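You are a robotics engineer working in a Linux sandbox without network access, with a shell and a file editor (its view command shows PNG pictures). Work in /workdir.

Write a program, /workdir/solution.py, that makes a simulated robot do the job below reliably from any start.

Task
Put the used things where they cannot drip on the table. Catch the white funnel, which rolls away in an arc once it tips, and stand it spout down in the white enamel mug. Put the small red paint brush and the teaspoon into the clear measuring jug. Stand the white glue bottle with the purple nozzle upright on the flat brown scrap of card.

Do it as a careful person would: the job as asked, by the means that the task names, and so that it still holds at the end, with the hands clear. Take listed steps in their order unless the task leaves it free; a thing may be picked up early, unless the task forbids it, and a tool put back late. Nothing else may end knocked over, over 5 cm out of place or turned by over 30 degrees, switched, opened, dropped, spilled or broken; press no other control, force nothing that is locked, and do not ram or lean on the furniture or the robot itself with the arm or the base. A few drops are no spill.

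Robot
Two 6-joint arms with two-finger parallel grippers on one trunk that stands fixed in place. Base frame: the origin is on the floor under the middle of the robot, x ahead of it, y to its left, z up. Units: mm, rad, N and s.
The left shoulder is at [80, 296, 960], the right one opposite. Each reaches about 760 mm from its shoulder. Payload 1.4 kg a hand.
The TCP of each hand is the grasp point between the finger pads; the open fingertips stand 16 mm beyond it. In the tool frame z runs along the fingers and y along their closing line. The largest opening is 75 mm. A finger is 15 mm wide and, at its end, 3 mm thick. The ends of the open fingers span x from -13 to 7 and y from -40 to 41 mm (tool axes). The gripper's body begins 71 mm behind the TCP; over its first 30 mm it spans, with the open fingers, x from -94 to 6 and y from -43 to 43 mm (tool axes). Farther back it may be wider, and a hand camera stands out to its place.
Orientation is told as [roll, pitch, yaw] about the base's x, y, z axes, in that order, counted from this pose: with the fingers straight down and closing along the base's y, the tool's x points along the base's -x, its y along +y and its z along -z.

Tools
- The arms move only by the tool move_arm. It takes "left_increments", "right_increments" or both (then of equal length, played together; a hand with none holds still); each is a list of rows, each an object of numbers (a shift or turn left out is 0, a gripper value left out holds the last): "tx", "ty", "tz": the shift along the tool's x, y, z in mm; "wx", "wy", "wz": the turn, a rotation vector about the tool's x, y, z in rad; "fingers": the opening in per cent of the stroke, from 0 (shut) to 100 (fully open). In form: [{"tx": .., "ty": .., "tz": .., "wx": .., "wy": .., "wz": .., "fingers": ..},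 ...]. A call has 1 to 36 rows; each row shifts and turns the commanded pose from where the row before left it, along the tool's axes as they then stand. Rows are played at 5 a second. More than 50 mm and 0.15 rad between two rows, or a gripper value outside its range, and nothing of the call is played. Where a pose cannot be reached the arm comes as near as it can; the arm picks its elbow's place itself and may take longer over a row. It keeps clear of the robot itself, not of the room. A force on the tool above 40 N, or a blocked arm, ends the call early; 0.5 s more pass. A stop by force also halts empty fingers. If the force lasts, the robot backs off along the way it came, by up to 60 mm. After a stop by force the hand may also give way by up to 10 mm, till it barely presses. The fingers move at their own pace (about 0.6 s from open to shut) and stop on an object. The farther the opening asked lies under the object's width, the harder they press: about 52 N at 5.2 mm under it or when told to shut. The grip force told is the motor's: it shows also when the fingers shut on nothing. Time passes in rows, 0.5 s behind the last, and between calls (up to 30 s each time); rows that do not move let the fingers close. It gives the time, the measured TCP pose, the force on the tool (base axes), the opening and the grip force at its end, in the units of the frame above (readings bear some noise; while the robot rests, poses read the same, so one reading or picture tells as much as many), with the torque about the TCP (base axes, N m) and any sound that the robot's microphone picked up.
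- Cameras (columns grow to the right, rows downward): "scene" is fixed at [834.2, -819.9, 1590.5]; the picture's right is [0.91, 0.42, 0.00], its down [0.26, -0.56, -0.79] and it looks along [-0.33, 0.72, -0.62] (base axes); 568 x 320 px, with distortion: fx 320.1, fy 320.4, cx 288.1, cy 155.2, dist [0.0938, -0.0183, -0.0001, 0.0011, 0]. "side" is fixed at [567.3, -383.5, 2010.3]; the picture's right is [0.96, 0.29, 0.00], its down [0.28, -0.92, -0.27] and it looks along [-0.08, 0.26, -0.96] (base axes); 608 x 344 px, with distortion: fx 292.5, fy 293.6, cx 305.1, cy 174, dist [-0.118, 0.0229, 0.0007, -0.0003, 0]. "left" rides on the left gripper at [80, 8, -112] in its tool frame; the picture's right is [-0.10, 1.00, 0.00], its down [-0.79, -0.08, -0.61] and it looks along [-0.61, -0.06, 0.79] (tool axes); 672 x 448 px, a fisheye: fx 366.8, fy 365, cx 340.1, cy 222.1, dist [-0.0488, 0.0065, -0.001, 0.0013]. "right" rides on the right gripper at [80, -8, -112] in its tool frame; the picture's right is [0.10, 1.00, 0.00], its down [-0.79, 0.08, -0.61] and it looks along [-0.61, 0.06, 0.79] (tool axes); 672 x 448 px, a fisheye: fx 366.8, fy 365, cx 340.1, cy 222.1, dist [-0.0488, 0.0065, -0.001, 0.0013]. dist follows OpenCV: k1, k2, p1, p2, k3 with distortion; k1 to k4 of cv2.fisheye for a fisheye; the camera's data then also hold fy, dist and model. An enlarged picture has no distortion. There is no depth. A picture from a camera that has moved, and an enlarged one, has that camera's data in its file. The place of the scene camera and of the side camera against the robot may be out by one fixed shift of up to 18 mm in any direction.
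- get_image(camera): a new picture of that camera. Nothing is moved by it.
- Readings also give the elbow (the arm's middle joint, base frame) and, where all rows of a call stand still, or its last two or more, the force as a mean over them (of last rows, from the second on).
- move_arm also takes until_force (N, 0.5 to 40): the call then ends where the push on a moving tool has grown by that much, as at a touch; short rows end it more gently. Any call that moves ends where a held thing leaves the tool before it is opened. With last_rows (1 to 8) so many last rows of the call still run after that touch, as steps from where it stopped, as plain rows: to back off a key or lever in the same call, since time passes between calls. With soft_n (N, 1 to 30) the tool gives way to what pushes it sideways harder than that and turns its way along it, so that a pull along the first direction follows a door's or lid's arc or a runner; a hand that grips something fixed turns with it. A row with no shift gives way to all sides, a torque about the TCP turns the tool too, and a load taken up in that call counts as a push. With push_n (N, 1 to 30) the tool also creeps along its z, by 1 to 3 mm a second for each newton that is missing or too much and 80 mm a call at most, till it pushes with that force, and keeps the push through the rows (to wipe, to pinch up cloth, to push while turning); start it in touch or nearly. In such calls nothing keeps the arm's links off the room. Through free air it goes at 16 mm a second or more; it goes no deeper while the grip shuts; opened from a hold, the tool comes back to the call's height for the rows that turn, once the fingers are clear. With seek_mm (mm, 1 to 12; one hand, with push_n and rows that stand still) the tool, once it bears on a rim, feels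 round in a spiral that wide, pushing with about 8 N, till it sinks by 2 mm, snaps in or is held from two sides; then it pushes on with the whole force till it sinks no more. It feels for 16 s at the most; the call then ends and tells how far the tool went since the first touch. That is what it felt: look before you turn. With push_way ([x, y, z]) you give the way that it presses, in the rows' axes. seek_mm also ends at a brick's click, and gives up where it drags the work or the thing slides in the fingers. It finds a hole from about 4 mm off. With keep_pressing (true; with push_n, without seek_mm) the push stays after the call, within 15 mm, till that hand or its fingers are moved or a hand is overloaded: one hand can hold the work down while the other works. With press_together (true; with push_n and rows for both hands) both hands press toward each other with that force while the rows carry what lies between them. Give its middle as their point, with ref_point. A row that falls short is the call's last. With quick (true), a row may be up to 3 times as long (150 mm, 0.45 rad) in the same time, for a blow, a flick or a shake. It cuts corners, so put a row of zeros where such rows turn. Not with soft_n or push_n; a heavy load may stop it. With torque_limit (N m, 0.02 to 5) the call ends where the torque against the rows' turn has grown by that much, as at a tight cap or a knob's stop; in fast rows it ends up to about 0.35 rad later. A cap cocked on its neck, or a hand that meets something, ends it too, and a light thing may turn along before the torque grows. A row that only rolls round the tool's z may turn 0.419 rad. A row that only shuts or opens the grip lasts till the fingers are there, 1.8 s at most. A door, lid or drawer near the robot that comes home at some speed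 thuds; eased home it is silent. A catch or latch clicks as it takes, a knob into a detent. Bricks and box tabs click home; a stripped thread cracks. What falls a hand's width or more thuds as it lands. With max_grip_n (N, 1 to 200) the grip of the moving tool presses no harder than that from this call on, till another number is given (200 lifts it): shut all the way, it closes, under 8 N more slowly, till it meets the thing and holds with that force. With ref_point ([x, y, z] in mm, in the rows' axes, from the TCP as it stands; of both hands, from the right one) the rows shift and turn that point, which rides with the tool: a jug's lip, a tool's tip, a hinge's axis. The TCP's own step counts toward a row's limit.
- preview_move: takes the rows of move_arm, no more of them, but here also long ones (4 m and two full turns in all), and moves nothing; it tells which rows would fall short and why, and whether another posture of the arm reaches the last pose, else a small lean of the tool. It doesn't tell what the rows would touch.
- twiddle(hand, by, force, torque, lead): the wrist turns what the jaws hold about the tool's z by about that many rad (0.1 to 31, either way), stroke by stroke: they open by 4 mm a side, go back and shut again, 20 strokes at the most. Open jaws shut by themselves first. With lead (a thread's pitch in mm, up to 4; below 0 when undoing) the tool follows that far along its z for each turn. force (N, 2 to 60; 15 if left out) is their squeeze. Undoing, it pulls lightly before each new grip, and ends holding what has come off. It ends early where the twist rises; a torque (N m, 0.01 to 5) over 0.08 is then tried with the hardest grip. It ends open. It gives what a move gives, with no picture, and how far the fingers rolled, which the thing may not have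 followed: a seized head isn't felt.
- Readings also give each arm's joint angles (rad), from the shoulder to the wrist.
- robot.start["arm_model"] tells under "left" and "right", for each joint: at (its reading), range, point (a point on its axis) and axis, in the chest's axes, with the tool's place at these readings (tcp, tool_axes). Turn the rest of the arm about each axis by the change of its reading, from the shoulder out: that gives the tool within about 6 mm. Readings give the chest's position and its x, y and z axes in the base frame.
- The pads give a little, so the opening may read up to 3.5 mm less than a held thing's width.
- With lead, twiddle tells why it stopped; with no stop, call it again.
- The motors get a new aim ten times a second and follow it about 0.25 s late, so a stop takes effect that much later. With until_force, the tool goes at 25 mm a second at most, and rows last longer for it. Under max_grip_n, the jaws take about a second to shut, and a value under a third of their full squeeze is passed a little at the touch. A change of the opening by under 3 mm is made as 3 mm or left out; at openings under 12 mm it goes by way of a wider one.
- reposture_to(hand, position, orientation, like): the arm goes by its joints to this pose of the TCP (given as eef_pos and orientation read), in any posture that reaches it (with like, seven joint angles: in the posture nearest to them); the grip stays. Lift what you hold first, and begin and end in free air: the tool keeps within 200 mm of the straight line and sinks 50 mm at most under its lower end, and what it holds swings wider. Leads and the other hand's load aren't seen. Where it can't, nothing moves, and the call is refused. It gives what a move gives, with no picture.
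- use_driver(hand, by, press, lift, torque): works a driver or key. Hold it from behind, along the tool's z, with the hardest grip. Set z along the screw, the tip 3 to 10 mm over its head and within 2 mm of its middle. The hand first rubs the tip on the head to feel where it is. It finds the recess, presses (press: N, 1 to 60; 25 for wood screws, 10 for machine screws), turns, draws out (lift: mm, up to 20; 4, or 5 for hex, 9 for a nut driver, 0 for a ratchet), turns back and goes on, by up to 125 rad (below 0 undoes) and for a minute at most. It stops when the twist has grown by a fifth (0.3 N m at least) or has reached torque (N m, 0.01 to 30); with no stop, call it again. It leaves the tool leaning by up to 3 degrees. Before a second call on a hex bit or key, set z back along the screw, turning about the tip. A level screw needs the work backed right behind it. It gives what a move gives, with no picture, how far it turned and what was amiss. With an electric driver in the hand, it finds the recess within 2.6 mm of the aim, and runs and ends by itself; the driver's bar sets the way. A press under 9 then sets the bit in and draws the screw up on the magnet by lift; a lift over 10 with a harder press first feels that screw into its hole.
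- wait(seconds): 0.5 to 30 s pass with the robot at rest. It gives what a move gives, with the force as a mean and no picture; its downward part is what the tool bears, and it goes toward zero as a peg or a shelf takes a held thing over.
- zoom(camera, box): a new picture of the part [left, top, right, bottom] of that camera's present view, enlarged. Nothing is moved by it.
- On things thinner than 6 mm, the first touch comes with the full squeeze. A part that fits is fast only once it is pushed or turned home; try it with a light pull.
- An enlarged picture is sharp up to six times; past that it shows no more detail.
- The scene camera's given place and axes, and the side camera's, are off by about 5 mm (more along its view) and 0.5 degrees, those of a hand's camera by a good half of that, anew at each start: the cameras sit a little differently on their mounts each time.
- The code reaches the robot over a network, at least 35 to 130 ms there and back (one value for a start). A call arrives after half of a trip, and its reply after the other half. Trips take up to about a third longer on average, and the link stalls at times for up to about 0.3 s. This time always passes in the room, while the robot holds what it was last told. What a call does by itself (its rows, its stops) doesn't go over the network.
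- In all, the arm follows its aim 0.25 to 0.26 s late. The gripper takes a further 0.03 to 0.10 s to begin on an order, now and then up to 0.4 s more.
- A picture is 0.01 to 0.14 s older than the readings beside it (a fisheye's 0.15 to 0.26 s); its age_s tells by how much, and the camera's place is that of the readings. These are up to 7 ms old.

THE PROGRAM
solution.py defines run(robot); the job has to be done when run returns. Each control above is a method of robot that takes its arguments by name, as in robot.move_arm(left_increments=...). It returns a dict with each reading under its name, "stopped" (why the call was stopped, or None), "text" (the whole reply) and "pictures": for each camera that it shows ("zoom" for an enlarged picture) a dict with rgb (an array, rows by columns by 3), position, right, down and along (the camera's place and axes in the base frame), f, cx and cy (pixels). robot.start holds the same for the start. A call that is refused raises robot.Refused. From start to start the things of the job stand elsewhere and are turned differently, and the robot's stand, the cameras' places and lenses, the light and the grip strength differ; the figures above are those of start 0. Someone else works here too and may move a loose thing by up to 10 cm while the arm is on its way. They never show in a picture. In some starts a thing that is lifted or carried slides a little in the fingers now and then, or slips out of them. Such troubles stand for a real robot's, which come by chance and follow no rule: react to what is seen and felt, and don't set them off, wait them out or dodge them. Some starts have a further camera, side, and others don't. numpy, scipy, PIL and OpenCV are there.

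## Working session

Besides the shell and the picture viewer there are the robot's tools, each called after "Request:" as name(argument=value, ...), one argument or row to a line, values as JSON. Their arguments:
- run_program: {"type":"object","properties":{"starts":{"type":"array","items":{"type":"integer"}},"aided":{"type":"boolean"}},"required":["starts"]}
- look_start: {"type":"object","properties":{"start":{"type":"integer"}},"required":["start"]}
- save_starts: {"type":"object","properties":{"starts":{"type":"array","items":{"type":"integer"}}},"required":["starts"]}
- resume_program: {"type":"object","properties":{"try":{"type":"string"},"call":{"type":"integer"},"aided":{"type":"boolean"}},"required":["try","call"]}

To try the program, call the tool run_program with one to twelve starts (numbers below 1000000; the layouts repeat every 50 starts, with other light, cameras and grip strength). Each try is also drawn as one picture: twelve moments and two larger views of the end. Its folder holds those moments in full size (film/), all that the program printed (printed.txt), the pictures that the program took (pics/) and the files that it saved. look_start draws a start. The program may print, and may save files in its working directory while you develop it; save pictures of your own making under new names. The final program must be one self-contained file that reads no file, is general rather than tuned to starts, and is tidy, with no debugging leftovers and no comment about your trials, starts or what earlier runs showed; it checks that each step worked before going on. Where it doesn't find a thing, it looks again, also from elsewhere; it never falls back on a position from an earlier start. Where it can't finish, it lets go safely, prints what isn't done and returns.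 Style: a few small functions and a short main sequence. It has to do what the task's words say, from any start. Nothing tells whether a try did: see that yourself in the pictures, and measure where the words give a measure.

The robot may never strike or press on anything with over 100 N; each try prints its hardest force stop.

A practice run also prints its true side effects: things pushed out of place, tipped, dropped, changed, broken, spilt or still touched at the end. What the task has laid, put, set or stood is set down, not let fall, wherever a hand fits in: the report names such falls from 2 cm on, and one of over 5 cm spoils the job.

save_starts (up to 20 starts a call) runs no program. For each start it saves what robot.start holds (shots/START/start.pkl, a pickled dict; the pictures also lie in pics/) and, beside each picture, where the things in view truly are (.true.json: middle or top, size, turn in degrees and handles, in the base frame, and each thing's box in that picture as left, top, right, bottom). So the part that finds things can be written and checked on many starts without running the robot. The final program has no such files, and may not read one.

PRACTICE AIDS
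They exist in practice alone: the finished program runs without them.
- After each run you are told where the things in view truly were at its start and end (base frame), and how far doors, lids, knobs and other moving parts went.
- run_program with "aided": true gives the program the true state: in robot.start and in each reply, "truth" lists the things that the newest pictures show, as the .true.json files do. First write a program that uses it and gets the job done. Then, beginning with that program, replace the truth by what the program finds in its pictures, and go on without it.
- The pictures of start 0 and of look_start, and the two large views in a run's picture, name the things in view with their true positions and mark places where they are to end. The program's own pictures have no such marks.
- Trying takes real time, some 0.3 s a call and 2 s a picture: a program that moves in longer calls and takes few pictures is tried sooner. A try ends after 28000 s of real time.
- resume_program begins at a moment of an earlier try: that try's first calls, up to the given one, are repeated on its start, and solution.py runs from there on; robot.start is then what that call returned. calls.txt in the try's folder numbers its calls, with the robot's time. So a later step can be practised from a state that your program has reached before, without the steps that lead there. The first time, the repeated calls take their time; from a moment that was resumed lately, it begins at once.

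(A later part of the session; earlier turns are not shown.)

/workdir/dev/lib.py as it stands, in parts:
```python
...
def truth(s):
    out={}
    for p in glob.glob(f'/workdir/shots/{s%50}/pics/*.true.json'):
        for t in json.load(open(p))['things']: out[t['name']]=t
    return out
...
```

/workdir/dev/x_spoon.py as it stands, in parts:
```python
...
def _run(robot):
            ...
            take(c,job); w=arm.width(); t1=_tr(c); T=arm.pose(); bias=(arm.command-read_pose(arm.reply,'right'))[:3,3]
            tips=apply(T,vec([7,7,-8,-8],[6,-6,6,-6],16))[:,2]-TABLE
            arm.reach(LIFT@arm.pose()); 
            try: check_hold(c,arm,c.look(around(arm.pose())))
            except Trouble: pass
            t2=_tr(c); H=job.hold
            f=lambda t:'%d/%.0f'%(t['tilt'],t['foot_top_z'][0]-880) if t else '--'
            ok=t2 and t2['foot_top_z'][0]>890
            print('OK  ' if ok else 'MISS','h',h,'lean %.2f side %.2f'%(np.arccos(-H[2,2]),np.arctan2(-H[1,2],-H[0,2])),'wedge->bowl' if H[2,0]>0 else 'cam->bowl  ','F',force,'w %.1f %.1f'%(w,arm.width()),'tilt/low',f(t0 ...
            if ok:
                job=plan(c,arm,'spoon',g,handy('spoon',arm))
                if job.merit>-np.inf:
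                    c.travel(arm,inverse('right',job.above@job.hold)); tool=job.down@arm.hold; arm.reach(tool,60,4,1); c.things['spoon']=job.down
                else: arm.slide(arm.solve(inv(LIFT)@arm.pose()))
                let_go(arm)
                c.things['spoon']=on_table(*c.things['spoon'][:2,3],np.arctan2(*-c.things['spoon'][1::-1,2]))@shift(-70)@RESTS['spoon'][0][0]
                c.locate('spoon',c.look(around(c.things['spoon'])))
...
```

Request:
run_program(
  starts=[0,23,44,39],
  aided=true,
)

```text
start 0: the program ran to its end; ended at 1231 s after 1245 calls; force stops 1, the hardest at 40 N; side effects: none; picture: runs/016_start0/film.png
truly, at the start (base frame, mm): funnel middle [595.0, -95.0, 942.0], turned -54.0 degrees; enamel mug middle [624.0, 219.0, 920.0], turned 32.0 degrees; paint brush middle [488.0, -423.0, 887.0], turned 99.0 degrees; measuring jug middle [689.0, -387.0, 952.0], turned -26.0 degrees; teaspoon middle [414.0, -131.0, 887.0], turned 118.0 degrees; glue bottle middle [436.0, 322.0, 967.0], turned -177.0 degrees; scrap card middle [729.0, 40.0, 881.0], turned -90.0 degrees; sanding block middle [480.0, -700.0, 895.0], turned -90.0 degrees
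truly, at the end (base frame, mm): funnel middle [595.0, -95.0, 942.0], turned -54.0 degrees; enamel mug middle [624.0, 219.0, 920.0], turned 32.0 degrees; paint brush middle [488.0, -423.0, 887.0], turned 99.0 degrees; measuring jug middle [689.0, -387.0, 952.0], turned -26.0 degrees; teaspoon middle [498.0, -192.0, 887.0], turned 104.0 degrees; glue bottle middle [436.0, 322.0, 967.0], turned -177.0 degrees; scrap card middle [729.0, 40.0, 881.0], turned -90.0 degrees
truly, parts that move: cooler latch turns from 0 (shut) to 90 (open) degrees: -0 at the start, -0 to -0 on the way, -0 at the end; tool case clasp turns from 0 (shut) to 75 (open) degrees: 0 at the start, 0 to 0 on the way, 0 at the end; tool case lid turns from 0 (shut) to 105 (open) degrees: -0 at the start, -0 to -0 on the way, -0 at the end; plain end carrying handle turns from 0 (shut) to 168 (open) degrees: -0 at the start, -0 to -0 on the way, -0 at the end

start 23: the program ran to its end; ended at 1106 s after 1138 calls; force stops 1, the hardest at 40 N; side effects: none; picture: runs/016_start23/film.png
truly, at the start (base frame, mm): funnel middle [575.0, -95.0, 942.0], turned -103.0 degrees; enamel mug middle [608.0, 300.0, 920.0], turned -97.0 degrees; paint brush middle [442.0, -420.0, 887.0], turned -66.0 degrees; measuring jug middle [676.0, -268.0, 952.0], turned -178.0 degrees; teaspoon middle [481.0, -233.0, 887.0], turned 173.0 degrees; glue bottle middle [476.0, 222.0, 967.0], turned 70.0 degrees; scrap card middle [729.0, 90.0, 881.0], turned -90.0 degrees; sanding block middle [480.0, -650.0, 895.0], turned -90.0 degrees
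truly, at the end (base frame, mm): funnel middle [575.0, -95.0, 942.0], turned -103.0 degrees; enamel mug middle [608.0, 300.0, 920.0], turned -97.0 degrees; paint brush middle [442.0, -420.0, 887.0], turned -66.0 degrees; measuring jug middle [676.0, -268.0, 952.0], turned -178.0 degrees; teaspoon middle [474.0, -248.0, 888.0], turned -83.0 degrees; glue bottle middle [476.0, 222.0, 967.0], turned 70.0 degrees; scrap card middle [729.0, 90.0, 881.0], turned -90.0 degrees; crumb of old foam middle [775.0, -110.0, 883.0], turned 30.0 degrees; bench brush middle [858.0, -115.0, 903.0], turned -86.0 degrees; sanding block middle [480.0, -650.0, 895.0], turned -90.0 degrees; hanging loop middle [834.0, 37.0, 883.0]
truly, parts that move: cooler latch turns from 0 (shut) to 90 (open) degrees: -0 at the start, -0 to -0 on the way, -0 at the end; tool case clasp turns from 0 (shut) to 75 (open) degrees: 0 at the start, 0 to 0 on the way, 0 at the end; plain end carrying handle turns from 0 (shut) to 168 (open) degrees: -0 at the start, -0 to -0 on the way, -0 at the end; tool case lid turns from 0 (shut) to 105 (open) degrees: -0 at the start, -0 to -0 on the way, -0 at the end

start 44: the program ran to its end; ended at 1193 s after 1190 calls; force stops 0; side effects: none; picture: runs/016_start44/film.png
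truly, at the start (base frame, mm): funnel middle [569.0, -155.0, 942.0], turned -1.0 degrees; enamel mug middle [621.0, 258.0, 920.0], turned -178.0 degrees; paint brush middle [412.0, -384.0, 887.0], turned -99.0 degrees; measuring jug middle [529.0, -444.0, 952.0], turned 91.0 degrees; teaspoon middle [408.0, -163.0, 887.0], turned 71.0 degrees; glue bottle middle [433.0, 141.0, 967.0], turned 15.0 degrees; scrap card middle [729.0, 40.0, 881.0], turned -90.0 degrees; sanding block middle [480.0, -700.0, 895.0], turned -90.0 degrees
truly, at the end (base frame, mm): funnel middle [569.0, -155.0, 942.0], turned 0.0 degrees; enamel mug middle [621.0, 258.0, 920.0], turned -178.0 degrees; paint brush middle [411.0, -384.0, 887.0], turned -96.0 degrees; measuring jug middle [533.0, -444.0, 952.0], turned 85.0 degrees; teaspoon middle [493.0, -256.0, 887.0], turned 97.0 degrees; glue bottle middle [433.0, 141.0, 967.0], turned 15.0 degrees; scrap card middle [729.0, 40.0, 881.0], turned -90.0 degrees; crumb of old foam middle [775.0, -160.0, 883.0], turned 30.0 degrees; bench brush middle [858.0, -165.0, 903.0], turned -86.0 degrees; sanding block middle [480.0, -700.0, 895.0], turned -90.0 degrees; hanging loop middle [834.0, -13.0, 883.0]
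truly, parts that move: cooler latch turns from 0 (shut) to 90 (open) degrees: -0 at the start, -0 to -0 on the way, -0 at the end; tool case clasp turns from 0 (shut) to 75 (open) degrees: 0 at the start, 0 to 0 on the way, 0 at the end; tool case lid turns from 0 (shut) to 105 (open) degrees: -0 at the start, -0 to -0 on the way, -0 at the end; plain end carrying handle turns from 0 (shut) to 168 (open) degrees: -0 at the start, -0 to -0 on the way, -0 at the end

start 39: the program ran to its end; ended at 1221 s after 1208 calls; force stops 0; side effects: none; picture: runs/016_start39/film.png
truly, at the start (base frame, mm): funnel middle [629.0, -148.0, 942.0], turned 112.0 degrees; enamel mug middle [510.0, 192.0, 920.0], turned -5.0 degrees; paint brush middle [434.0, -452.0, 887.0], turned -52.0 degrees; measuring jug middle [650.0, -354.0, 952.0], turned 3.0 degrees; teaspoon middle [497.0, -145.0, 887.0], turned 84.0 degrees; glue bottle middle [494.0, 282.0, 967.0], turned 11.0 degrees; scrap card middle [729.0, 40.0, 881.0], turned -90.0 degrees; sanding block middle [480.0, -700.0, 895.0], turned -90.0 degrees
truly, at the end (base frame, mm): funnel middle [629.0, -148.0, 942.0], turned 112.0 degrees; enamel mug middle [510.0, 192.0, 920.0], turned -5.0 degrees; paint brush middle [434.0, -452.0, 887.0], turned -52.0 degrees; measuring jug middle [650.0, -354.0, 952.0], turned 3.0 degrees; teaspoon middle [494.0, -268.0, 888.0], turned -98.0 degrees; glue bottle middle [494.0, 282.0, 967.0], turned 11.0 degrees; scrap card middle [729.0, 40.0, 881.0], turned -90.0 degrees; crumb of old foam middle [775.0, -160.0, 883.0], turned 30.0 degrees; bench brush middle [858.0, -165.0, 903.0], turned -86.0 degrees; sanding block middle [480.0, -700.0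, 895.0], turned -90.0 degrees; hanging loop middle [834.0, -13.0, 883.0]
truly, parts that move: cooler latch turns from 0 (shut) to 90 (open) degrees: -0 at the start, -0 to -0 on the way, -0 at the end; tool case clasp turns from 0 (shut) to 75 (open) degrees: 0 at the start, 0 to 0 on the way, 0 at the end; plain end carrying handle turns from 0 (shut) to 168 (open) degrees: -0 at the start, -0 to -0 on the way, -0 at the end; tool case lid turns from 0 (shut) to 105 (open) degrees: -0 at the start, -0 to -0 on the way, -0 at the end
```

```bash
cd /workdir && for s in 0 23 44 39; do sed "s/^/$s /" runs/016_start$s/x.txt; done > /tmp/x.txt; grep -v trouble /tmp/x.txt | sort -k4,4n -k6,6n | sed 's/tilt\/low//; s/lean //; s/side //; s/->bowl//; s/tips//; s/lead.* m / m/' ; grep trouble /tmp/x.txt | cut -c1-170
```

```text
0 OK   h 85 0.90 0.30 wedge F 200 w 1.8 1.8  18/-4 73/-10 74/40  [2.8 6.6 11.6 15.4]  m0.35
39 OK   h 85 1.15 0.00 wedge F 12 w 6.0 6.0  0/0 1/0 1/48  [2.4 2.4 8.5 8.5]  m0.66
23 OK   h 85 1.40 0.00 cam   F 200 w 6.5 6.5  5/-1 5/-1 5/49  [4.3 4.3 1.7 1.7]  m0.65
39 OK   h 85 1.40 0.00 wedge F 200 w 5.6 5.6  18/-4 15/-4 15/45  [3.5 3.5 5.9 5.9]  m0.69
23 OK   h 85 1.50 -0.04 cam   F 200 w 6.1 6.1  0/0 11/-3 11/46  [2.8 3.0 1.7 1.9]  m0.69
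0 OK   h 85 1.52 0.04 wedge F 12 w 6.0 6.0  13/-3 13/-3 15/45  [1.9 2.4 2.6 3.1]  m0.69
44 OK   h 85 1.52 -0.04 cam   F 200 w 5.9 5.9  0/0 14/-3 14/46  [3.0 3.2 2.3 2.4]  m0.61
0 OK   h 85 1.57 0.00 cam   F 200 w 6.6 6.6  5/-1 5/-1 5/46  [1.6 1.6 1.4 1.5]  m0.65
0 OK   h 85 1.57 0.00 wedge F 200 w 5.7 5.7  18/-4 15/-4 15/46  [2.5 2.5 2.5 2.5]  m0.62
23 OK   h 85 1.57 -0.00 cam   F 200 w 6.1 6.1  13/-3 12/-3 12/48  [1.0 1.0 0.9 0.9]  m0.67
23 OK   h 85 1.57 0.30 cam   F 200 w 1.8 1.8  13/-3 73/-9 74/40  [4.1 0.2 4.0 0.2]  m0.51
44 OK   h 85 1.57 0.00 wedge F 12 w 5.9 5.9  18/-4 17/-4 18/47  [2.7 2.6 2.6 2.6]  m0.67
39 OK   h 85 1.59 0.03 cam   F 200 w 6.2 6.4  0/0 2/0 1/48  [3.5 3.5 3.7 3.7]  m0.69
0 MISS h 85 1.62 0.03 wedge F 200 w 2.1 1.8  13/-3 87/-10 97/-7  [2.6 2.8 1.8 2.0]  m0.51
44 OK   h 85 1.62 -0.03 wedge F 200 w 5.2 5.2  5/-1 23/-5 24/44  [3.9 3.9 3.1 3.1]  m0.64
39 OK   h 85 1.90 -0.30 wedge F 200 w 1.8 1.8  176/-3 112/-13 109/32  [10.3 6.5 5.7 1.8]  m0.34
0 OK   h 95 1.15 0.00 cam   F 12 w 6.6 6.6  13/-3 13/-3 13/48  [8.6 8.6 2.3 2.4]  m0.66
44 OK   h 95 1.40 -0.30 wedge F 12 w 1.9 1.9  18/-4 70/-10 69/38  [4.4 0.9 6.8 3.2]  m0.34
44 OK   h 95 1.40 -0.30 wedge F 200 w 1.9 1.9  5/-1 68/-10 68/39  [3.7 -0.2 6.0 2.1]  m0.41
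44 OK   h 95 1.40 0.00 wedge F 200 w 6.3 6.3  0/0 0/0 1/51  [2.1 2.0 4.6 4.5]  m0.64
39 OK   h 95 1.41 -0.04 wedge F 12 w 6.8 6.8  13/-3 1/0 2/47  [2.6 2.6 5.1 5.1]  m0.68
23 OK   h 95 1.47 -0.04 wedge F 200 w 6.3 6.3  18/-4 14/-3 14/50  [1.4 1.0 3.0 2.6]  m0.68
23 OK   h 95 1.49 -0.03 wedge F 200 w 6.5 6.5  176/-3 178/-1 178/47  [1.1 0.9 2.1 1.9]  m0.65
23 OK   h 95 1.56 -0.03 wedge F 200 w 6.3 6.3  5/-1 3/-1 4/51  [1.6 1.3 1.7 1.4]  m0.70
44 OK   h 95 1.58 -0.04 cam   F 200 w 6.7 6.7  0/0 1/0 1/50  [2.3 2.8 2.5 3.0]  m0.58
23 OK   h 95 1.60 -0.03 wedge F 200 w 6.1 6.1  13/-3 14/-3 14/45  [2.1 1.9 1.6 1.4]  m0.69
0 OK   h 95 1.90 0.00 cam   F 200 w 6.6 6.6  0/0 1/0 2/48  [2.0 2.1 6.9 7.0]  m0.62
23 OK   h 95 1.90 0.00 cam   F 12 w 6.8 6.8  5/-1 2/0 1/50  [1.4 1.4 6.3 6.3]  m0.66
23 OK   h 95 1.90 0.00 wedge F 12 w 6.6 2.2  13/-3 19/-4 87/35  [7.1 7.1 2.1 2.1]  m0.38
23 OK   h 95 1.90 0.00 wedge F 200 w 6.1 6.1  18/-4 19/-5 19/47  [5.8 5.8 0.9 0.8]  m0.60
39 OK   h 105 0.90 0.00 wedge F 200 w 7.6 7.6  176/-3 176/-3 176/48  [3.2 3.1 12.5 12.4]  m0.49
0 MISS h 105 1.40 0.30 cam   F 200 w 0.0 0.0  13/-3 12/-3 13/-3  [8.6 4.6 6.1 2.0]  m0.50
23 OK   h 105 1.40 0.00 cam   F 200 w 7.0 7.0  5/-1 5/-1 6/45  [4.3 4.3 1.7 1.7]  m0.69
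44 OK   h 105 1.40 0.00 wedge F 12 w 7.0 7.4  0/0 0/0 0/45  [0.8 0.7 3.3 3.3]  m0.64
44 OK   h 105 1.40 0.00 wedge F 12 w 7.4 7.4  5/-1 7/-2 7/49  [1.9 1.9 4.5 4.4]  m0.63
0 OK   h 105 1.46 0.04 wedge F 12 w 7.5 7.5  13/-3 12/-3 13/46  [2.0 2.1 3.5 3.7]  m0.61
39 OK   h 105 1.46 -0.04 wedge F 200 w 6.6 6.8  0/0 8/-2 8/46  [4.3 4.2 5.8 5.7]  m0.66
0 OK   h 105 1.57 0.00 wedge F 200 w 6.9 6.9  18/-4 15/-4 16/47  [1.6 1.6 1.7 1.7]  m0.68
23 OK   h 105 1.57 -0.30 cam   F 200 w 1.3 1.3  0/0 66/-10 67/39  [0.9 4.8 0.9 4.9]  m0.49
39 OK   h 105 1.57 0.00 cam   F 200 w 7.0 7.0  18/-4 17/-4 17/45  [3.3 3.2 3.2 3.1]  m0.68
39 OK   h 105 1.63 0.02 wedge F 200 w 7.0 7.0  18/-4 19/-5 20/44  [4.1 4.1 3.2 3.1]  m0.60
23 OK   h 105 1.85 0.02 wedge F 12 w 7.6 1.3  18/-4 20/-5 93/35  [5.4 5.6 1.2 1.4]  m0.40
0 OK   h 105 1.90 0.30 wedge F 12 w 1.8 1.8  13/-3 69/-10 70/35  [7.6 11.9 2.6 6.9]  m0.38
39 OK   h 105 1.90 0.00 cam   F 200 w 6.8 6.8  176/-3 178/-1 177/47  [3.1 3.0 8.0 7.9]  m0.61
39 OK   h 105 1.90 0.00 cam   F 200 w 7.0 7.0  5/-1 0/0 1/47  [3.3 3.3 8.0 8.0]  m0.60
44 OK   h 105 1.90 0.00 cam   F 12 w 7.8 7.8  0/0 0/0 0/50  [1.7 1.7 6.6 6.5]  m0.68
0 MISS h 115 0.90 0.30 wedge F 12 w 0.0 0.0  13/-3 13/-3 13/-3  [0.8 4.4 9.8 13.4]  m0.45
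0 OK   h 115 1.26 0.10 wedge F 12 w 7.5 7.5  0/0 10/-2 10/47  [2.0 2.9 6.4 7.4]  m0.53
44 OK   h 115 1.39 -0.07 cam   F 200 w 7.8 7.8  18/-4 3/-1 3/48  [3.9 4.5 1.2 1.8]  m0.62
0 OK   h 115 1.48 0.04 wedge F 200 w 7.8 7.8  13/-3 1/0 1/49  [1.9 2.0 3.3 3.5]  m0.68
0 OK   h 115 1.50 -0.03 wedge F 200 w 7.8 1.5  13/-3 13/-4 87/17  [2.1 2.1 3.1 3.0]  m0.41
39 OK   h 115 1.50 0.04 wedge F 200 w 7.6 7.6  0/0 20/-5 21/43  [1.9 2.0 3.0 3.1]  m0.54
23 OK   h 115 1.51 0.04 wedge F 200 w 7.8 7.8  13/-3 9/-2 8/47  [1.8 2.3 2.7 3.2]  m0.63
44 OK   h 115 1.57 -0.30 wedge F 12 w 1.9 1.9  0/0 67/-10 67/37  [4.7 0.6 4.5 0.4]  m0.41
39 OK   h 115 1.64 0.02 wedge F 12 w 8.0 8.0  18/-4 18/-5 19/45  [3.9 3.9 2.8 2.8]  m0.51
44 OK   h 115 1.64 -0.03 wedge F 200 w 7.8 7.8  0/0 5/-1 4/50  [3.1 3.1 2.1 2.1]  m0.64
44 OK   h 115 1.66 -0.03 wedge F 200 w 7.0 7.0  5/-1 13/-4 14/45  [3.4 3.2 2.1 2.0]  m0.63
39 OK   h 115 1.67 0.03 cam   F 12 w 8.6 8.6  176/-3 171/-4 171/44  [2.3 2.2 3.6 3.5]  m0.62
23 OK   h 115 1.68 -0.02 wedge F 200 w 7.5 7.5  0/0 2/-1 2/50  [3.6 3.3 1.8 1.6]  m0.65
39 OK   h 115 1.68 0.03 wedge F 12 w 8.4 8.4  176/-3 175/-4 175/42  [4.4 4.6 2.6 2.8]  m0.55
23 OK   h 115 1.70 0.06 cam   F 200 w 7.9 7.9  13/-3 1/0 2/49  [2.3 1.7 4.0 3.5]  m0.73
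23 OK   h 115 1.79 -0.02 wedge F 12 w 7.6 7.6  5/-1 5/-1 6/49  [4.8 4.6 1.4 1.2]  m0.63
44 OK   h 115 1.81 -0.03 cam   F 200 w 7.4 1.9  13/-3 16/-4 86/40  [1.6 1.7 5.1 5.2]  m0.54
0 OK   h 115 1.90 0.00 cam   F 12 w 8.1 8.1  5/-1 0/0 0/50  [2.0 2.1 6.9 6.9]  m0.70
23 OK   h 115 1.90 -0.30 cam   F 12 w 1.9 1.9  13/-3 68/-10 68/40  [-0.2 3.7 4.5 8.3]  m0.49
44 OK   h 115 1.90 0.00 wedge F 200 w 7.4 7.4  5/-1 1/0 1/50  [6.6 6.7 1.8 1.9]  m0.61
44 OK   h 115 1.95 -0.03 cam   F 200 w 1.5 1.5  18/-4 93/-10 93/40  [4.3 4.6 9.8 10.2]  m0.59
23 OK   h 115 2.10 -0.05 cam   F 12 w 7.6 7.6  0/0 0/0 1/48  [1.4 1.9 9.1 9.6]  m0.70
0 MISS h 122 1.15 0.30 cam   F 12 w 0.0 0.0  18/-4 2/-1 13/-3  [10.9 7.3 4.7 1.2]  m0.52
39 MISS h 122 1.15 0.30 wedge F 12 w 0.2 0.0  18/-4 5/-1 18/-4  [1.9 6.0 7.6 11.7]  m0.35
44 OK   h 122 1.39 -0.06 wedge F 12 w 8.1 8.1  0/0 1/0 1/51  [0.6 0.0 3.5 2.9]  m0.53
44 MISS h 122 1.40 -0.30 cam   F 12 w 0.0 0.0  0/0 6/-2 18/-4  [3.5 7.4 1.0 4.9]  m0.53
0 OK   h 122 1.47 -0.05 wedge F 12 w 8.7 8.7  5/-1 4/-1 4/48  [2.2 2.0 3.7 3.4]  m0.67
23 OK   h 122 1.51 -0.06 wedge F 12 w 8.2 8.2  18/-4 2/-1 1/51  [1.8 1.3 2.7 2.1]  m0.62
0 OK   h 122 1.52 -0.04 wedge F 200 w 7.8 7.8  13/-3 13/-3 13/46  [1.9 1.9 2.6 2.6]  m0.49
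23 OK   h 122 1.53 -0.03 wedge F 200 w 7.8 7.8  5/-1 6/-2 5/50  [1.9 1.7 2.5 2.3]  m0.68
0 OK   h 122 1.54 -0.03 wedge F 200 w 8.1 8.1  0/0 0/0 4/43  [2.0 1.6 2.6 2.1]  m0.68
44 OK   h 122 1.55 -0.02 wedge F 200 w 7.8 7.8  0/0 3/-1 3/49  [2.4 2.4 2.6 2.6]  m0.61
39 OK   h 122 1.56 0.02 wedge F 200 w 7.6 7.6  18/-4 18/-4 19/45  [2.0 2.0 2.1 2.2]  m0.44
0 OK   h 122 1.57 0.00 wedge F 12 w 8.1 8.1  18/-4 18/-4 19/44  [2.8 2.8 2.7 2.7]  m0.49
44 OK   h 122 1.62 0.02 wedge F 200 w 7.8 7.8  0/0 10/-2 10/50  [2.9 3.1 2.2 2.4]  m0.62
39 OK   h 122 1.63 -0.02 wedge F 200 w 7.8 1.6  18/-4 19/-4 93/32  [4.7 4.6 3.8 3.7]  m0.46
44 MISS h 122 1.68 -0.03 cam   F 12 w 8.5 8.9  18/-4 5/-1 27/-7  [1.0 1.2 2.6 2.8]  m0.53
44 OK   h 122 1.75 -0.02 wedge F 12 w 7.8 7.8  13/-3 12/-3 12/45  [5.0 4.8 2.3 2.1]  m0.41
44 OK   h 122 1.76 -0.04 cam   F 200 w 7.8 7.8  18/-4 8/-2 8/48  [2.1 2.6 5.0 5.6]  m0.66
39 OK   h 122 1.90 0.00 cam   F 200 w 8.0 8.0  0/0 1/0 1/49  [3.2 3.2 8.0 8.0]  m0.65
44 OK   h 122 1.90 0.00 wedge F 200 w 7.8 7.8  0/0 0/0 0/51  [6.9 6.9 2.0 2.0]  m0.38
44 OK   h 122 1.93 0.02 wedge F 200 w 7.8 7.8  18/-4 10/-3 10/48  [7.0 7.2 1.5 1.8]  m0.56
0 trouble the right arm stopped: stopped in row 7 (right hand): the held thing left the tool; the commanded pose is now the measured one
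0 trouble the right arm stopped: stopped in row 1 (right hand): the force on the tool passed its limit at 40 N (the readings are from after the stop); the commanded pose 
0 trouble the right arm stopped: stopped in row 3 (right hand): the held thing left the tool; the commanded pose is now the measured one
0 trouble the right arm stopped: stopped in row 17 (right hand): the held thing left the tool; the commanded pose is now the measured one
0 trouble the right arm stopped: stopped in row 7 (right hand): the held thing left the tool; the commanded pose is now the measured one
0 trouble the right arm stopped: stopped in row 3 (right hand): the held thing left the tool; the commanded pose is now the measured one
23 trouble the right arm stopped: stopped in row 7 (right hand): the held thing left the tool; the commanded pose is now the measured one
23 trouble the right arm stopped: stopped in row 1 (right hand): the force on the tool passed its limit at 40 N (the readings are from after the stop); the commanded pose
23 trouble the right arm stopped: stopped in row 7 (right hand): the held thing left the tool; the commanded pose is now the measured one
39 trouble the spoon has moved
39 trouble something is in the way of the right arm
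39 trouble something is in the way of the right arm
39 trouble the right arm stopped: stopped in row 4 (right hand): the held thing left the tool; the commanded pose is now the measured one
39 trouble something is in the way of the right arm
39 trouble something is in the way of the right arm
39 trouble the spoon has moved
```

```bash
cd /workdir && for s in 0 23 39; do echo == $s; grep -B6 "TROUBLE" runs/016_start$s/log.txt | grep -v "own view\|route" | cut -c1-175 | head -64; done
```

```text
== 0
 257  208     reach r [0.4 -1.0 2.4] gap 2.6 bias [-0.1 0.6 -0.2 0.3 -0.0 -0.1]
 260  212   look 0 take sight 4 l [-2.6 0.2 3.4] r [3.9 -7.3 0.1]
 260  212    locate spoon 0.65  moved 0.3 err [-2.6 2.4 -0.6] true tilt 5 yaw -73.0 low -1
 263  214     reach r [-0.2 0.3 -1.9] gap 1.9 bias [-0.0 0.8 0.6 -0.6 -0.1 0.1]
 266  215     fingers r 0 8.40
 268  218 !! TROUBLE in send : the right arm stopped: stopped in row 7 (right hand): the held thing left the tool; the commanded pose is now the measured one
--
 336  278     reach r [-0.6 1.2 -0.8] gap 1.6 bias [-0.1 0.7 0.4 -0.2 0.1 -0.4]
 338  281   look 0 take sight 4 l [-2.9 1.5 3.9] r [1.1 -2.6 -1.1]
 338  281    locate spoon 0.62  moved 1.3 err [-2.1 1.4 -0.6] true tilt 5 yaw 115.0 low -1
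 344  282     reach r [1.5 0.1 -3.9] gap 4.2 bias [-1.2 2.9 1.3 -3.8 1.6 -0.9]
 345  283 !! TROUBLE in send : the right arm stopped: stopped in row 1 (right hand): the force on the tool passed its limit at 40 N (the readings are from after the stop); the
--
 594  478     reach r [-0.3 -0.8 3.7] gap 3.8 bias [0.3 -1.2 0.6 -0.9 -1.1 0.6]
 596  480   look 0 take sight 4 l [-3.2 1.4 4.3] r [6.0 -2.5 -0.9]
 596  481    locate spoon 0.65  moved 0.5 err [-0.6 1.6 -0.6] true tilt 18 yaw -63.0 low -4
 600  481     reach r [0.7 -0.2 -1.6] gap 1.7 bias [-0.1 -0.0 -0.2 -0.4 -0.6 -0.1]
 602  482     fingers r 0 7.50
 606  484 !! TROUBLE in send : the right arm stopped: stopped in row 3 (right hand): the held thing left the tool; the commanded pose is now the measured one
--
 899  725     fingers r 0 8.10
 902  727     reach r [0.4 0.6 -0.3] gap 0.8 bias [-0.1 -1.3 -0.2 0.0 0.6 0.1]
 905  731   look 0 run _run 4 l [-2.7 1.1 3.1] r [3.0 -4.2 0.6]
 905  731    hold spoon w 8.10 m 0.23 0.26 0.00 0.38 0.00 0.49 0.00 0.44 0.00 change [-5.8 -2.1 0.3] [0.7 48.1 1.6] err [11.7 -21.9 -36.1] true tilt 19 yaw 118.0 low 44 est ti
 905  732  plan spoon right by_handle 50 19.35 tool z [-0.0 -0.0 -1.0] [0.5 -0.5 -0.7] down [490 -156 888] [-0.7 0.7 0.0]
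 914  736 !! TROUBLE in send : the right arm stopped: stopped in row 17 (right hand): the held thing left the tool; the commanded pose is now the measured one
--
 985  796     reach r [3.0 0.3 3.2] gap 4.4 bias [-0.1 0.5 -0.2 -0.1 -0.2 -0.0]
 988  800   look 0 take sight 4 l [-2.2 0.4 2.5] r [2.5 -2.1 1.2]
 988  800    locate spoon 0.60  moved 6.5 err [-1.0 -4.3 -0.6] true tilt 0 yaw 105.0 low 0
 994  803     reach r [-2.1 -0.4 -2.8] gap 3.5 bias [-0.2 1.4 1.1 0.3 0.5 0.2]
 995  803     fingers r 0 7.80
 997  805 !! TROUBLE in send : the right arm stopped: stopped in row 7 (right hand): the held thing left the tool; the commanded pose is now the measured one
--
1076  871     reach r [0.0 -0.4 1.6] gap 1.7 bias [-0.3 -0.8 0.2 -0.1 -0.3 -0.2]
1079  874   look 0 take sight 4 l [-3.0 1.2 3.9] r [5.3 0.4 1.0]
1079  874    locate spoon 0.58  moved 0.2 err [-2.0 -1.9 -0.6] true tilt 18 yaw 88.0 low -4
1085  878     reach r [1.0 0.4 -1.8] gap 2.1 bias [-0.3 0.8 -0.4 -0.8 -0.3 -0.1]
1086  878     fingers r 0 1.50
1090  881 !! TROUBLE in send : the right arm stopped: stopped in row 3 (right hand): the held thing left the tool; the commanded pose is now the measured one
== 23
 477  396     reach r [-0.7 0.0 -0.6] gap 0.9 bias [0.0 -1.2 0.9 -0.4 0.4 0.3]
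 479  399   look 0 take sight 4 l [-2.9 -0.7 -3.9] r [1.3 0.7 0.1]
 479  399    locate spoon 0.65  moved 1.0 err [-7.0 2.6 -0.6] true tilt 18 yaw -89.0 low -4
 484  401     reach r [0.9 -1.0 -1.4] gap 2.0 bias [-0.2 1.0 -0.9 0.2 -0.0 -0.3]
 485  402     fingers r 0 1.90
 487  403 !! TROUBLE in send : the right arm stopped: stopped in row 7 (right hand): the held thing left the tool; the commanded pose is now the measured one
--
 631  519     reach r [1.3 -0.4 1.4] gap 1.9 bias [0.2 1.4 -1.0 0.3 0.3 0.2]
 633  522   look 0 take sight 4 l [-2.9 -1.4 -3.9] r [0.9 -1.5 0.0]
 633  522    locate spoon 0.56  moved 0.4 err [-6.3 -2.9 -0.6] true tilt 18 yaw -80.0 low -4
 639  524     reach r [-0.1 0.3 -3.6] gap 3.6 bias [1.0 2.2 1.0 -2.8 -1.7 0.0]
 640  524 !! TROUBLE in send : the right arm stopped: stopped in row 1 (right hand): the force on the tool passed its limit at 40 N (the readings are from after the stop); the
--
 950  783     reach r [0.9 -0.4 4.0] gap 4.2 bias [0.1 -1.0 -0.3 0.1 0.5 0.5]
 952  787   look 0 take sight 4 l [-3.6 -1.3 -2.4] r [3.6 0.0 0.3]
 952  787    locate spoon 0.56  moved 2.8 err [-6.4 0.5 -0.6] true tilt 0 yaw 95.0 low 0
 957  789     reach r [2.7 -0.8 -1.4] gap 3.2 bias [0.2 1.4 -1.4 1.0 0.2 -0.1]
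 960  791     fingers r 0 8.50
 962  792 !! TROUBLE in send : the right arm stopped: stopped in row 7 (right hand): the held thing left the tool; the commanded pose is now the measured one
== 39
  82  111 TAKE ('right', 'by_handle', None)
 116  111     fingers r 32 33.00
 123  117   look 0 take sight 4 l [-3.4 -0.6 3.6] r [4.3 -4.3 0.7]
 123  120    locate spoon 0.58 first 0.27 false 0.27 moved 67.0 err [-1.5 -14.2 -0.6] true tilt 13 yaw 87.0 low -3
 123  120 !! TROUBLE in take : the spoon has moved
--
 149  142    locate spoon 0.64  moved 0.8 err [-0.7 -6.7 -0.6] true tilt 13 yaw 87.0 low -3
 153  143     reach r [0.2 -0.5 2.0] gap 2.1 bias [-0.3 0.8 -0.1 0.0 -0.4 -0.3]
 155  146   look 0 take sight 4 l [-6.0 -1.0 4.2] r [3.7 -1.6 -0.9]
 155  147    locate spoon 0.59  moved 4.7 err [-2.2 -11.0 -0.6] true tilt 13 yaw 87.0 low -3
 163  150 !! TROUBLE in reach : something is in the way of the right arm
--
 317  292    locate spoon 0.57  moved 1.5 err [-1.4 -9.6 -0.6] true tilt 5 yaw -79.0 low -1
 320  293     reach r [0.2 0.2 -0.5] gap 0.6 bias [-0.2 1.0 -0.2 0.1 0.5 -0.5]
 322  297   look 0 take sight 4 l [-5.1 -2.3 3.3] r [3.2 -4.9 0.8]
 322  297    locate spoon 0.58  moved 1.0 err [-1.4 -10.5 -0.6] true tilt 5 yaw -79.0 low -1
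 330  300 !! TROUBLE in reach : something is in the way of the right arm
--
 449  400     reach r [-0.8 -0.2 -0.3] gap 0.9 bias [0.0 0.3 0.0 0.1 -0.3 0.2]
 451  403   look 0 take sight 4 l [-5.6 -1.0 4.5] r [5.3 -4.7 0.4]
 451  403    locate spoon 0.69  moved 1.0 err [-1.8 -8.8 -0.6] true tilt 0 yaw -79.0 low 0
 457  406     reach r [-1.1 -0.2 -3.3] gap 3.4 bias [-0.2 1.5 1.2 -0.5 0.8 -0.5]
 458  407     fingers r 0 8.00
 462  409 !! TROUBLE in send : the right arm stopped: stopped in row 4 (right hand): the held thing left the tool; the commanded pose is now the measured one
--
 696  612    locate spoon 0.51 first 0.48 false 0.34 moved 3.7 err [-3.0 -8.5 -0.6] true tilt 18 yaw 97.0 low -4
 702  615     reach r [0.1 -0.6 0.5] gap 0.8 bias [0.1 0.9 -0.1 -0.1 -0.0 0.2]
 704  619   look 0 take sight 4 l [-5.4 -1.3 4.5] r [2.5 -1.6 1.9]
 704  619    locate spoon 0.52  moved 0.8 err [-3.1 -7.7 -0.6] true tilt 18 yaw 97.0 low -4
 712  624 !! TROUBLE in reach : something is in the way of the right arm
--
 929  809    locate spoon 0.51  moved 1.4 err [-1.8 -9.5 -1.6] true tilt 176 yaw -76.0 low -3
 932  810     reach r [0.5 -0.5 0.1] gap 0.7 bias [0.1 1.0 -0.3 0.2 -0.5 0.3]
 934  814   look 0 take sight 4 l [-5.1 -2.7 3.1] r [-0.2 -3.5 1.9]
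 934  814    locate spoon 0.56  moved 0.9 err [-2.6 -9.3 -1.6] true tilt 176 yaw -76.0 low -3
 942  818 !! TROUBLE in reach : something is in the way of the right arm
--
1042  912 TAKE ('right', 'by_handle', None)
1046  913     fingers r 32 31.60
1057  921   look 0 take sight 4 l [-5.2 -2.6 2.9] r [2.6 -1.1 0.6]
1057  925    locate spoon 0.45 first 0.41 false 0.29 moved 15.8 err [-2.4 -17.7 -1.6] true tilt 176 yaw 91.0 low -3
1057  925 !! TROUBLE in take : the spoon has moved
```

```bash
cd /workdir && cat dev/t_plan.py; sed -n 40,80p dev/lib.py; grep -n "locate" runs/016_start39/log.txt | head -8 | cut -c1-160; python - <<'EOF'
import sys; sys.path.insert(0,'/workdir/dev')
from lib import *
for s in (0,1,23):
    for k,t in truth(s).items(): print(s,k,t['centre'],t.get('size'),t.get('yaw'))
    print()
EOF
```

```text
from lib import *
def fake(s):
    r=types.SimpleNamespace(start=pickle.load(open(f'/workdir/shots/{s}/start.pkl','rb')))
    cell=Cell(r); cell.fixtures=np.zeros((0,3))
    for n in NAMES: cell.things[n]=true_pose(s,n)@RESTS[n][0][0]
    for a in cell.arms.values(): put(a,mirrored(a.hand,PARKED))
    return cell
def put(a,q):
    T=forward(a.hand,q); a.command=T; a.reply=dict(a.reply); a.reply[a.hand+'_eef_pos']=T[:3,3]; a.reply[a.hand+'_orientation']=Rotation.from_matrix((T@DOWN)[:3,:3]).as_euler('xyz')
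if __name__=='__main__':
  for s in range(int(sys.argv[1]),int(sys.argv[2])):
    cell=fake(s); L,R=cell.arms['left'],cell.arms['right']; t=time.time(); o=[]
    def f(p): return '%5.1f'%p[0] if p else '  -  '+str(plan.last[1][:,0].round())
    p=plan(cell,R,'funnel',SPOUT,offered(L)); o.append('fun '+f(p))
    if p:
        cell.things['funnel']=p[3]@inv(p[1])@cell.things['funnel']; put(R,inverse('right',p[3]))
        o.append(f(plan(cell,L,'funnel',RIM,in_mug(cell)))); put(R,mirrored('right',PARKED))
    else: o.append('     ')
    cell.things['funnel']=cell.things['mug']@shift(z=5)
    for n in ('brush','spoon'): o.append(n+' '+f(plan(cell,R,n,GRIPS[n][0],in_jug(cell))))
    o.append('bottle '+f(plan(cell,L,'bottle',GRIPS['bottle'][0],on_card(cell))))
    print(s,*o,'%.1fs'%(time.time()-t),flush=True)
    return out
np.set_printoptions(precision=2,suppress=True,linewidth=200)
def cached(s): return [mk(d) for d in pickle.load(open(f'/tmp/cache/{s}.pkl','rb'))]

def draw(view,name,pose,col=(0,255,0),scale=1,crop=None):
    """crop round the thing with the outline marks"""
    p,d=view.project(apply(pose,SHAPES[name])); lo,hi=p.min(0),p.max(0); c=(lo+hi)/2; r=max((hi-lo).max()*0.62,20)
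    k=(crop or 300)/(2*r); M=np.array([[k,0,-k*(c[0]-r)],[0,k,-k*(c[1]-r)]])
    im=cv2.warpAffine((view.rgb*(0.6+0.4*(view.clear>2900)[...,None])).astype(np.uint8),M,(crop or 300,)*2,flags=cv2.INTER_CUBIC)
    own=outline(name,pose,view,MARKS[name])
    for q in view.project(own[:,:3])[0]: cv2.circle(im,tuple(map(int,np.round(M@[*q,1]))),1,col,-1)
    return im,len(own)
14:  82   65    locate funnel 0.67 first 0.67 false 0.00 [631 -166 917] err [-0.6 -9.8 0.5] true tilt 0 yaw 112.0 low 0
15:  82   69    locate mug 0.57 first 0.56 false 0.00 [506 184 921] err [3.0 -9.3 -0.0] true tilt 0 yaw -5.0 low 0
16:  82   76    locate jug 0.61 first 0.61 false 0.00 [645 -364 958] err [-1.2 -10.2 1.5] true tilt 0 yaw 3.0 low 0
17:  82   90    locate bottle 0.49 first 0.49 false 0.18 [497 273 955] err [2.7 -8.7 0.5] true tilt 0 yaw 11.0 low 0
18:  82   95    locate brush 0.64  [433 -462 887] err [-5.3 -4.8 -0.5] true tilt 0 yaw -52.0 low 0
19:  82   98    locate spoon 0.58  [498 -139 887] err [-0.7 -7.7 -0.6] true tilt 0 yaw 84.0 low 0
20:  82  101    locate card 0.68  [729 29.8 882] err [0.3 -9.9 1.4] true tilt 0 yaw -90.0 low 0
26: 123  120    locate spoon 0.58 first 0.27 false 0.27 moved 67.0 err [-1.5 -14.2 -0.6] true tilt 13 yaw 87.0 low -3
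0 funnel [595.0, -95.0, 942.0] [135.0, 115.0, 125.0] -54.0
0 enamel mug [624.0, 219.0, 920.0] [118.0, 86.0, 80.0] 32.0
0 paint brush [488.0, -423.0, 887.0] [176.0, 41.0, 13.0] 99.0
0 measuring jug [689.0, -387.0, 952.0] [173.0, 120.0, 145.0] -26.0
0 teaspoon [414.0, -131.0, 887.0] [140.0, 29.0, 14.0] 118.0
0 glue bottle [436.0, 322.0, 967.0] [66.0, 42.0, 175.0] -177.0
0 scrap card [729.0, 40.0, 881.0] [120.0, 80.0, 3.0] -90.0
0 sanding block [480.0, -700.0, 895.0] [110.0, 62.0, 30.0] -90.0

1 funnel [592.0, -31.0, 942.0] [135.0, 115.0, 125.0] -2.0
1 enamel mug [538.0, 203.0, 920.0] [118.0, 86.0, 80.0] -17.0
1 paint brush [426.0, -382.0, 887.0] [176.0, 41.0, 13.0] -75.0
1 measuring jug [647.0, -275.0, 952.0] [173.0, 120.0, 145.0] -158.0
1 teaspoon [481.0, 38.0, 887.0] [140.0, 29.0, 14.0] 85.0
1 glue bottle [494.0, 313.0, 967.0] [66.0, 42.0, 175.0] -120.0
1 scrap card [729.0, 140.0, 881.0] [120.0, 80.0, 3.0] -90.0
1 sanding block [480.0, -600.0, 895.0] [110.0, 62.0, 30.0] -90.0

23 funnel [575.0, -95.0, 942.0] [135.0, 115.0, 125.0] -103.0
23 enamel mug [608.0, 300.0, 920.0] [118.0, 86.0, 80.0] -97.0
23 paint brush [442.0, -420.0, 887.0] [176.0, 41.0, 13.0] -66.0
23 measuring jug [676.0, -268.0, 952.0] [173.0, 120.0, 145.0] -178.0
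23 teaspoon [481.0, -233.0, 887.0] [140.0, 29.0, 14.0] 173.0
23 glue bottle [476.0, 222.0, 967.0] [66.0, 42.0, 175.0] 70.0
23 scrap card [729.0, 90.0, 881.0] [120.0, 80.0, 3.0] -90.0
23 sanding block [480.0, -650.0, 895.0] [110.0, 62.0, 30.0] -90.0
```

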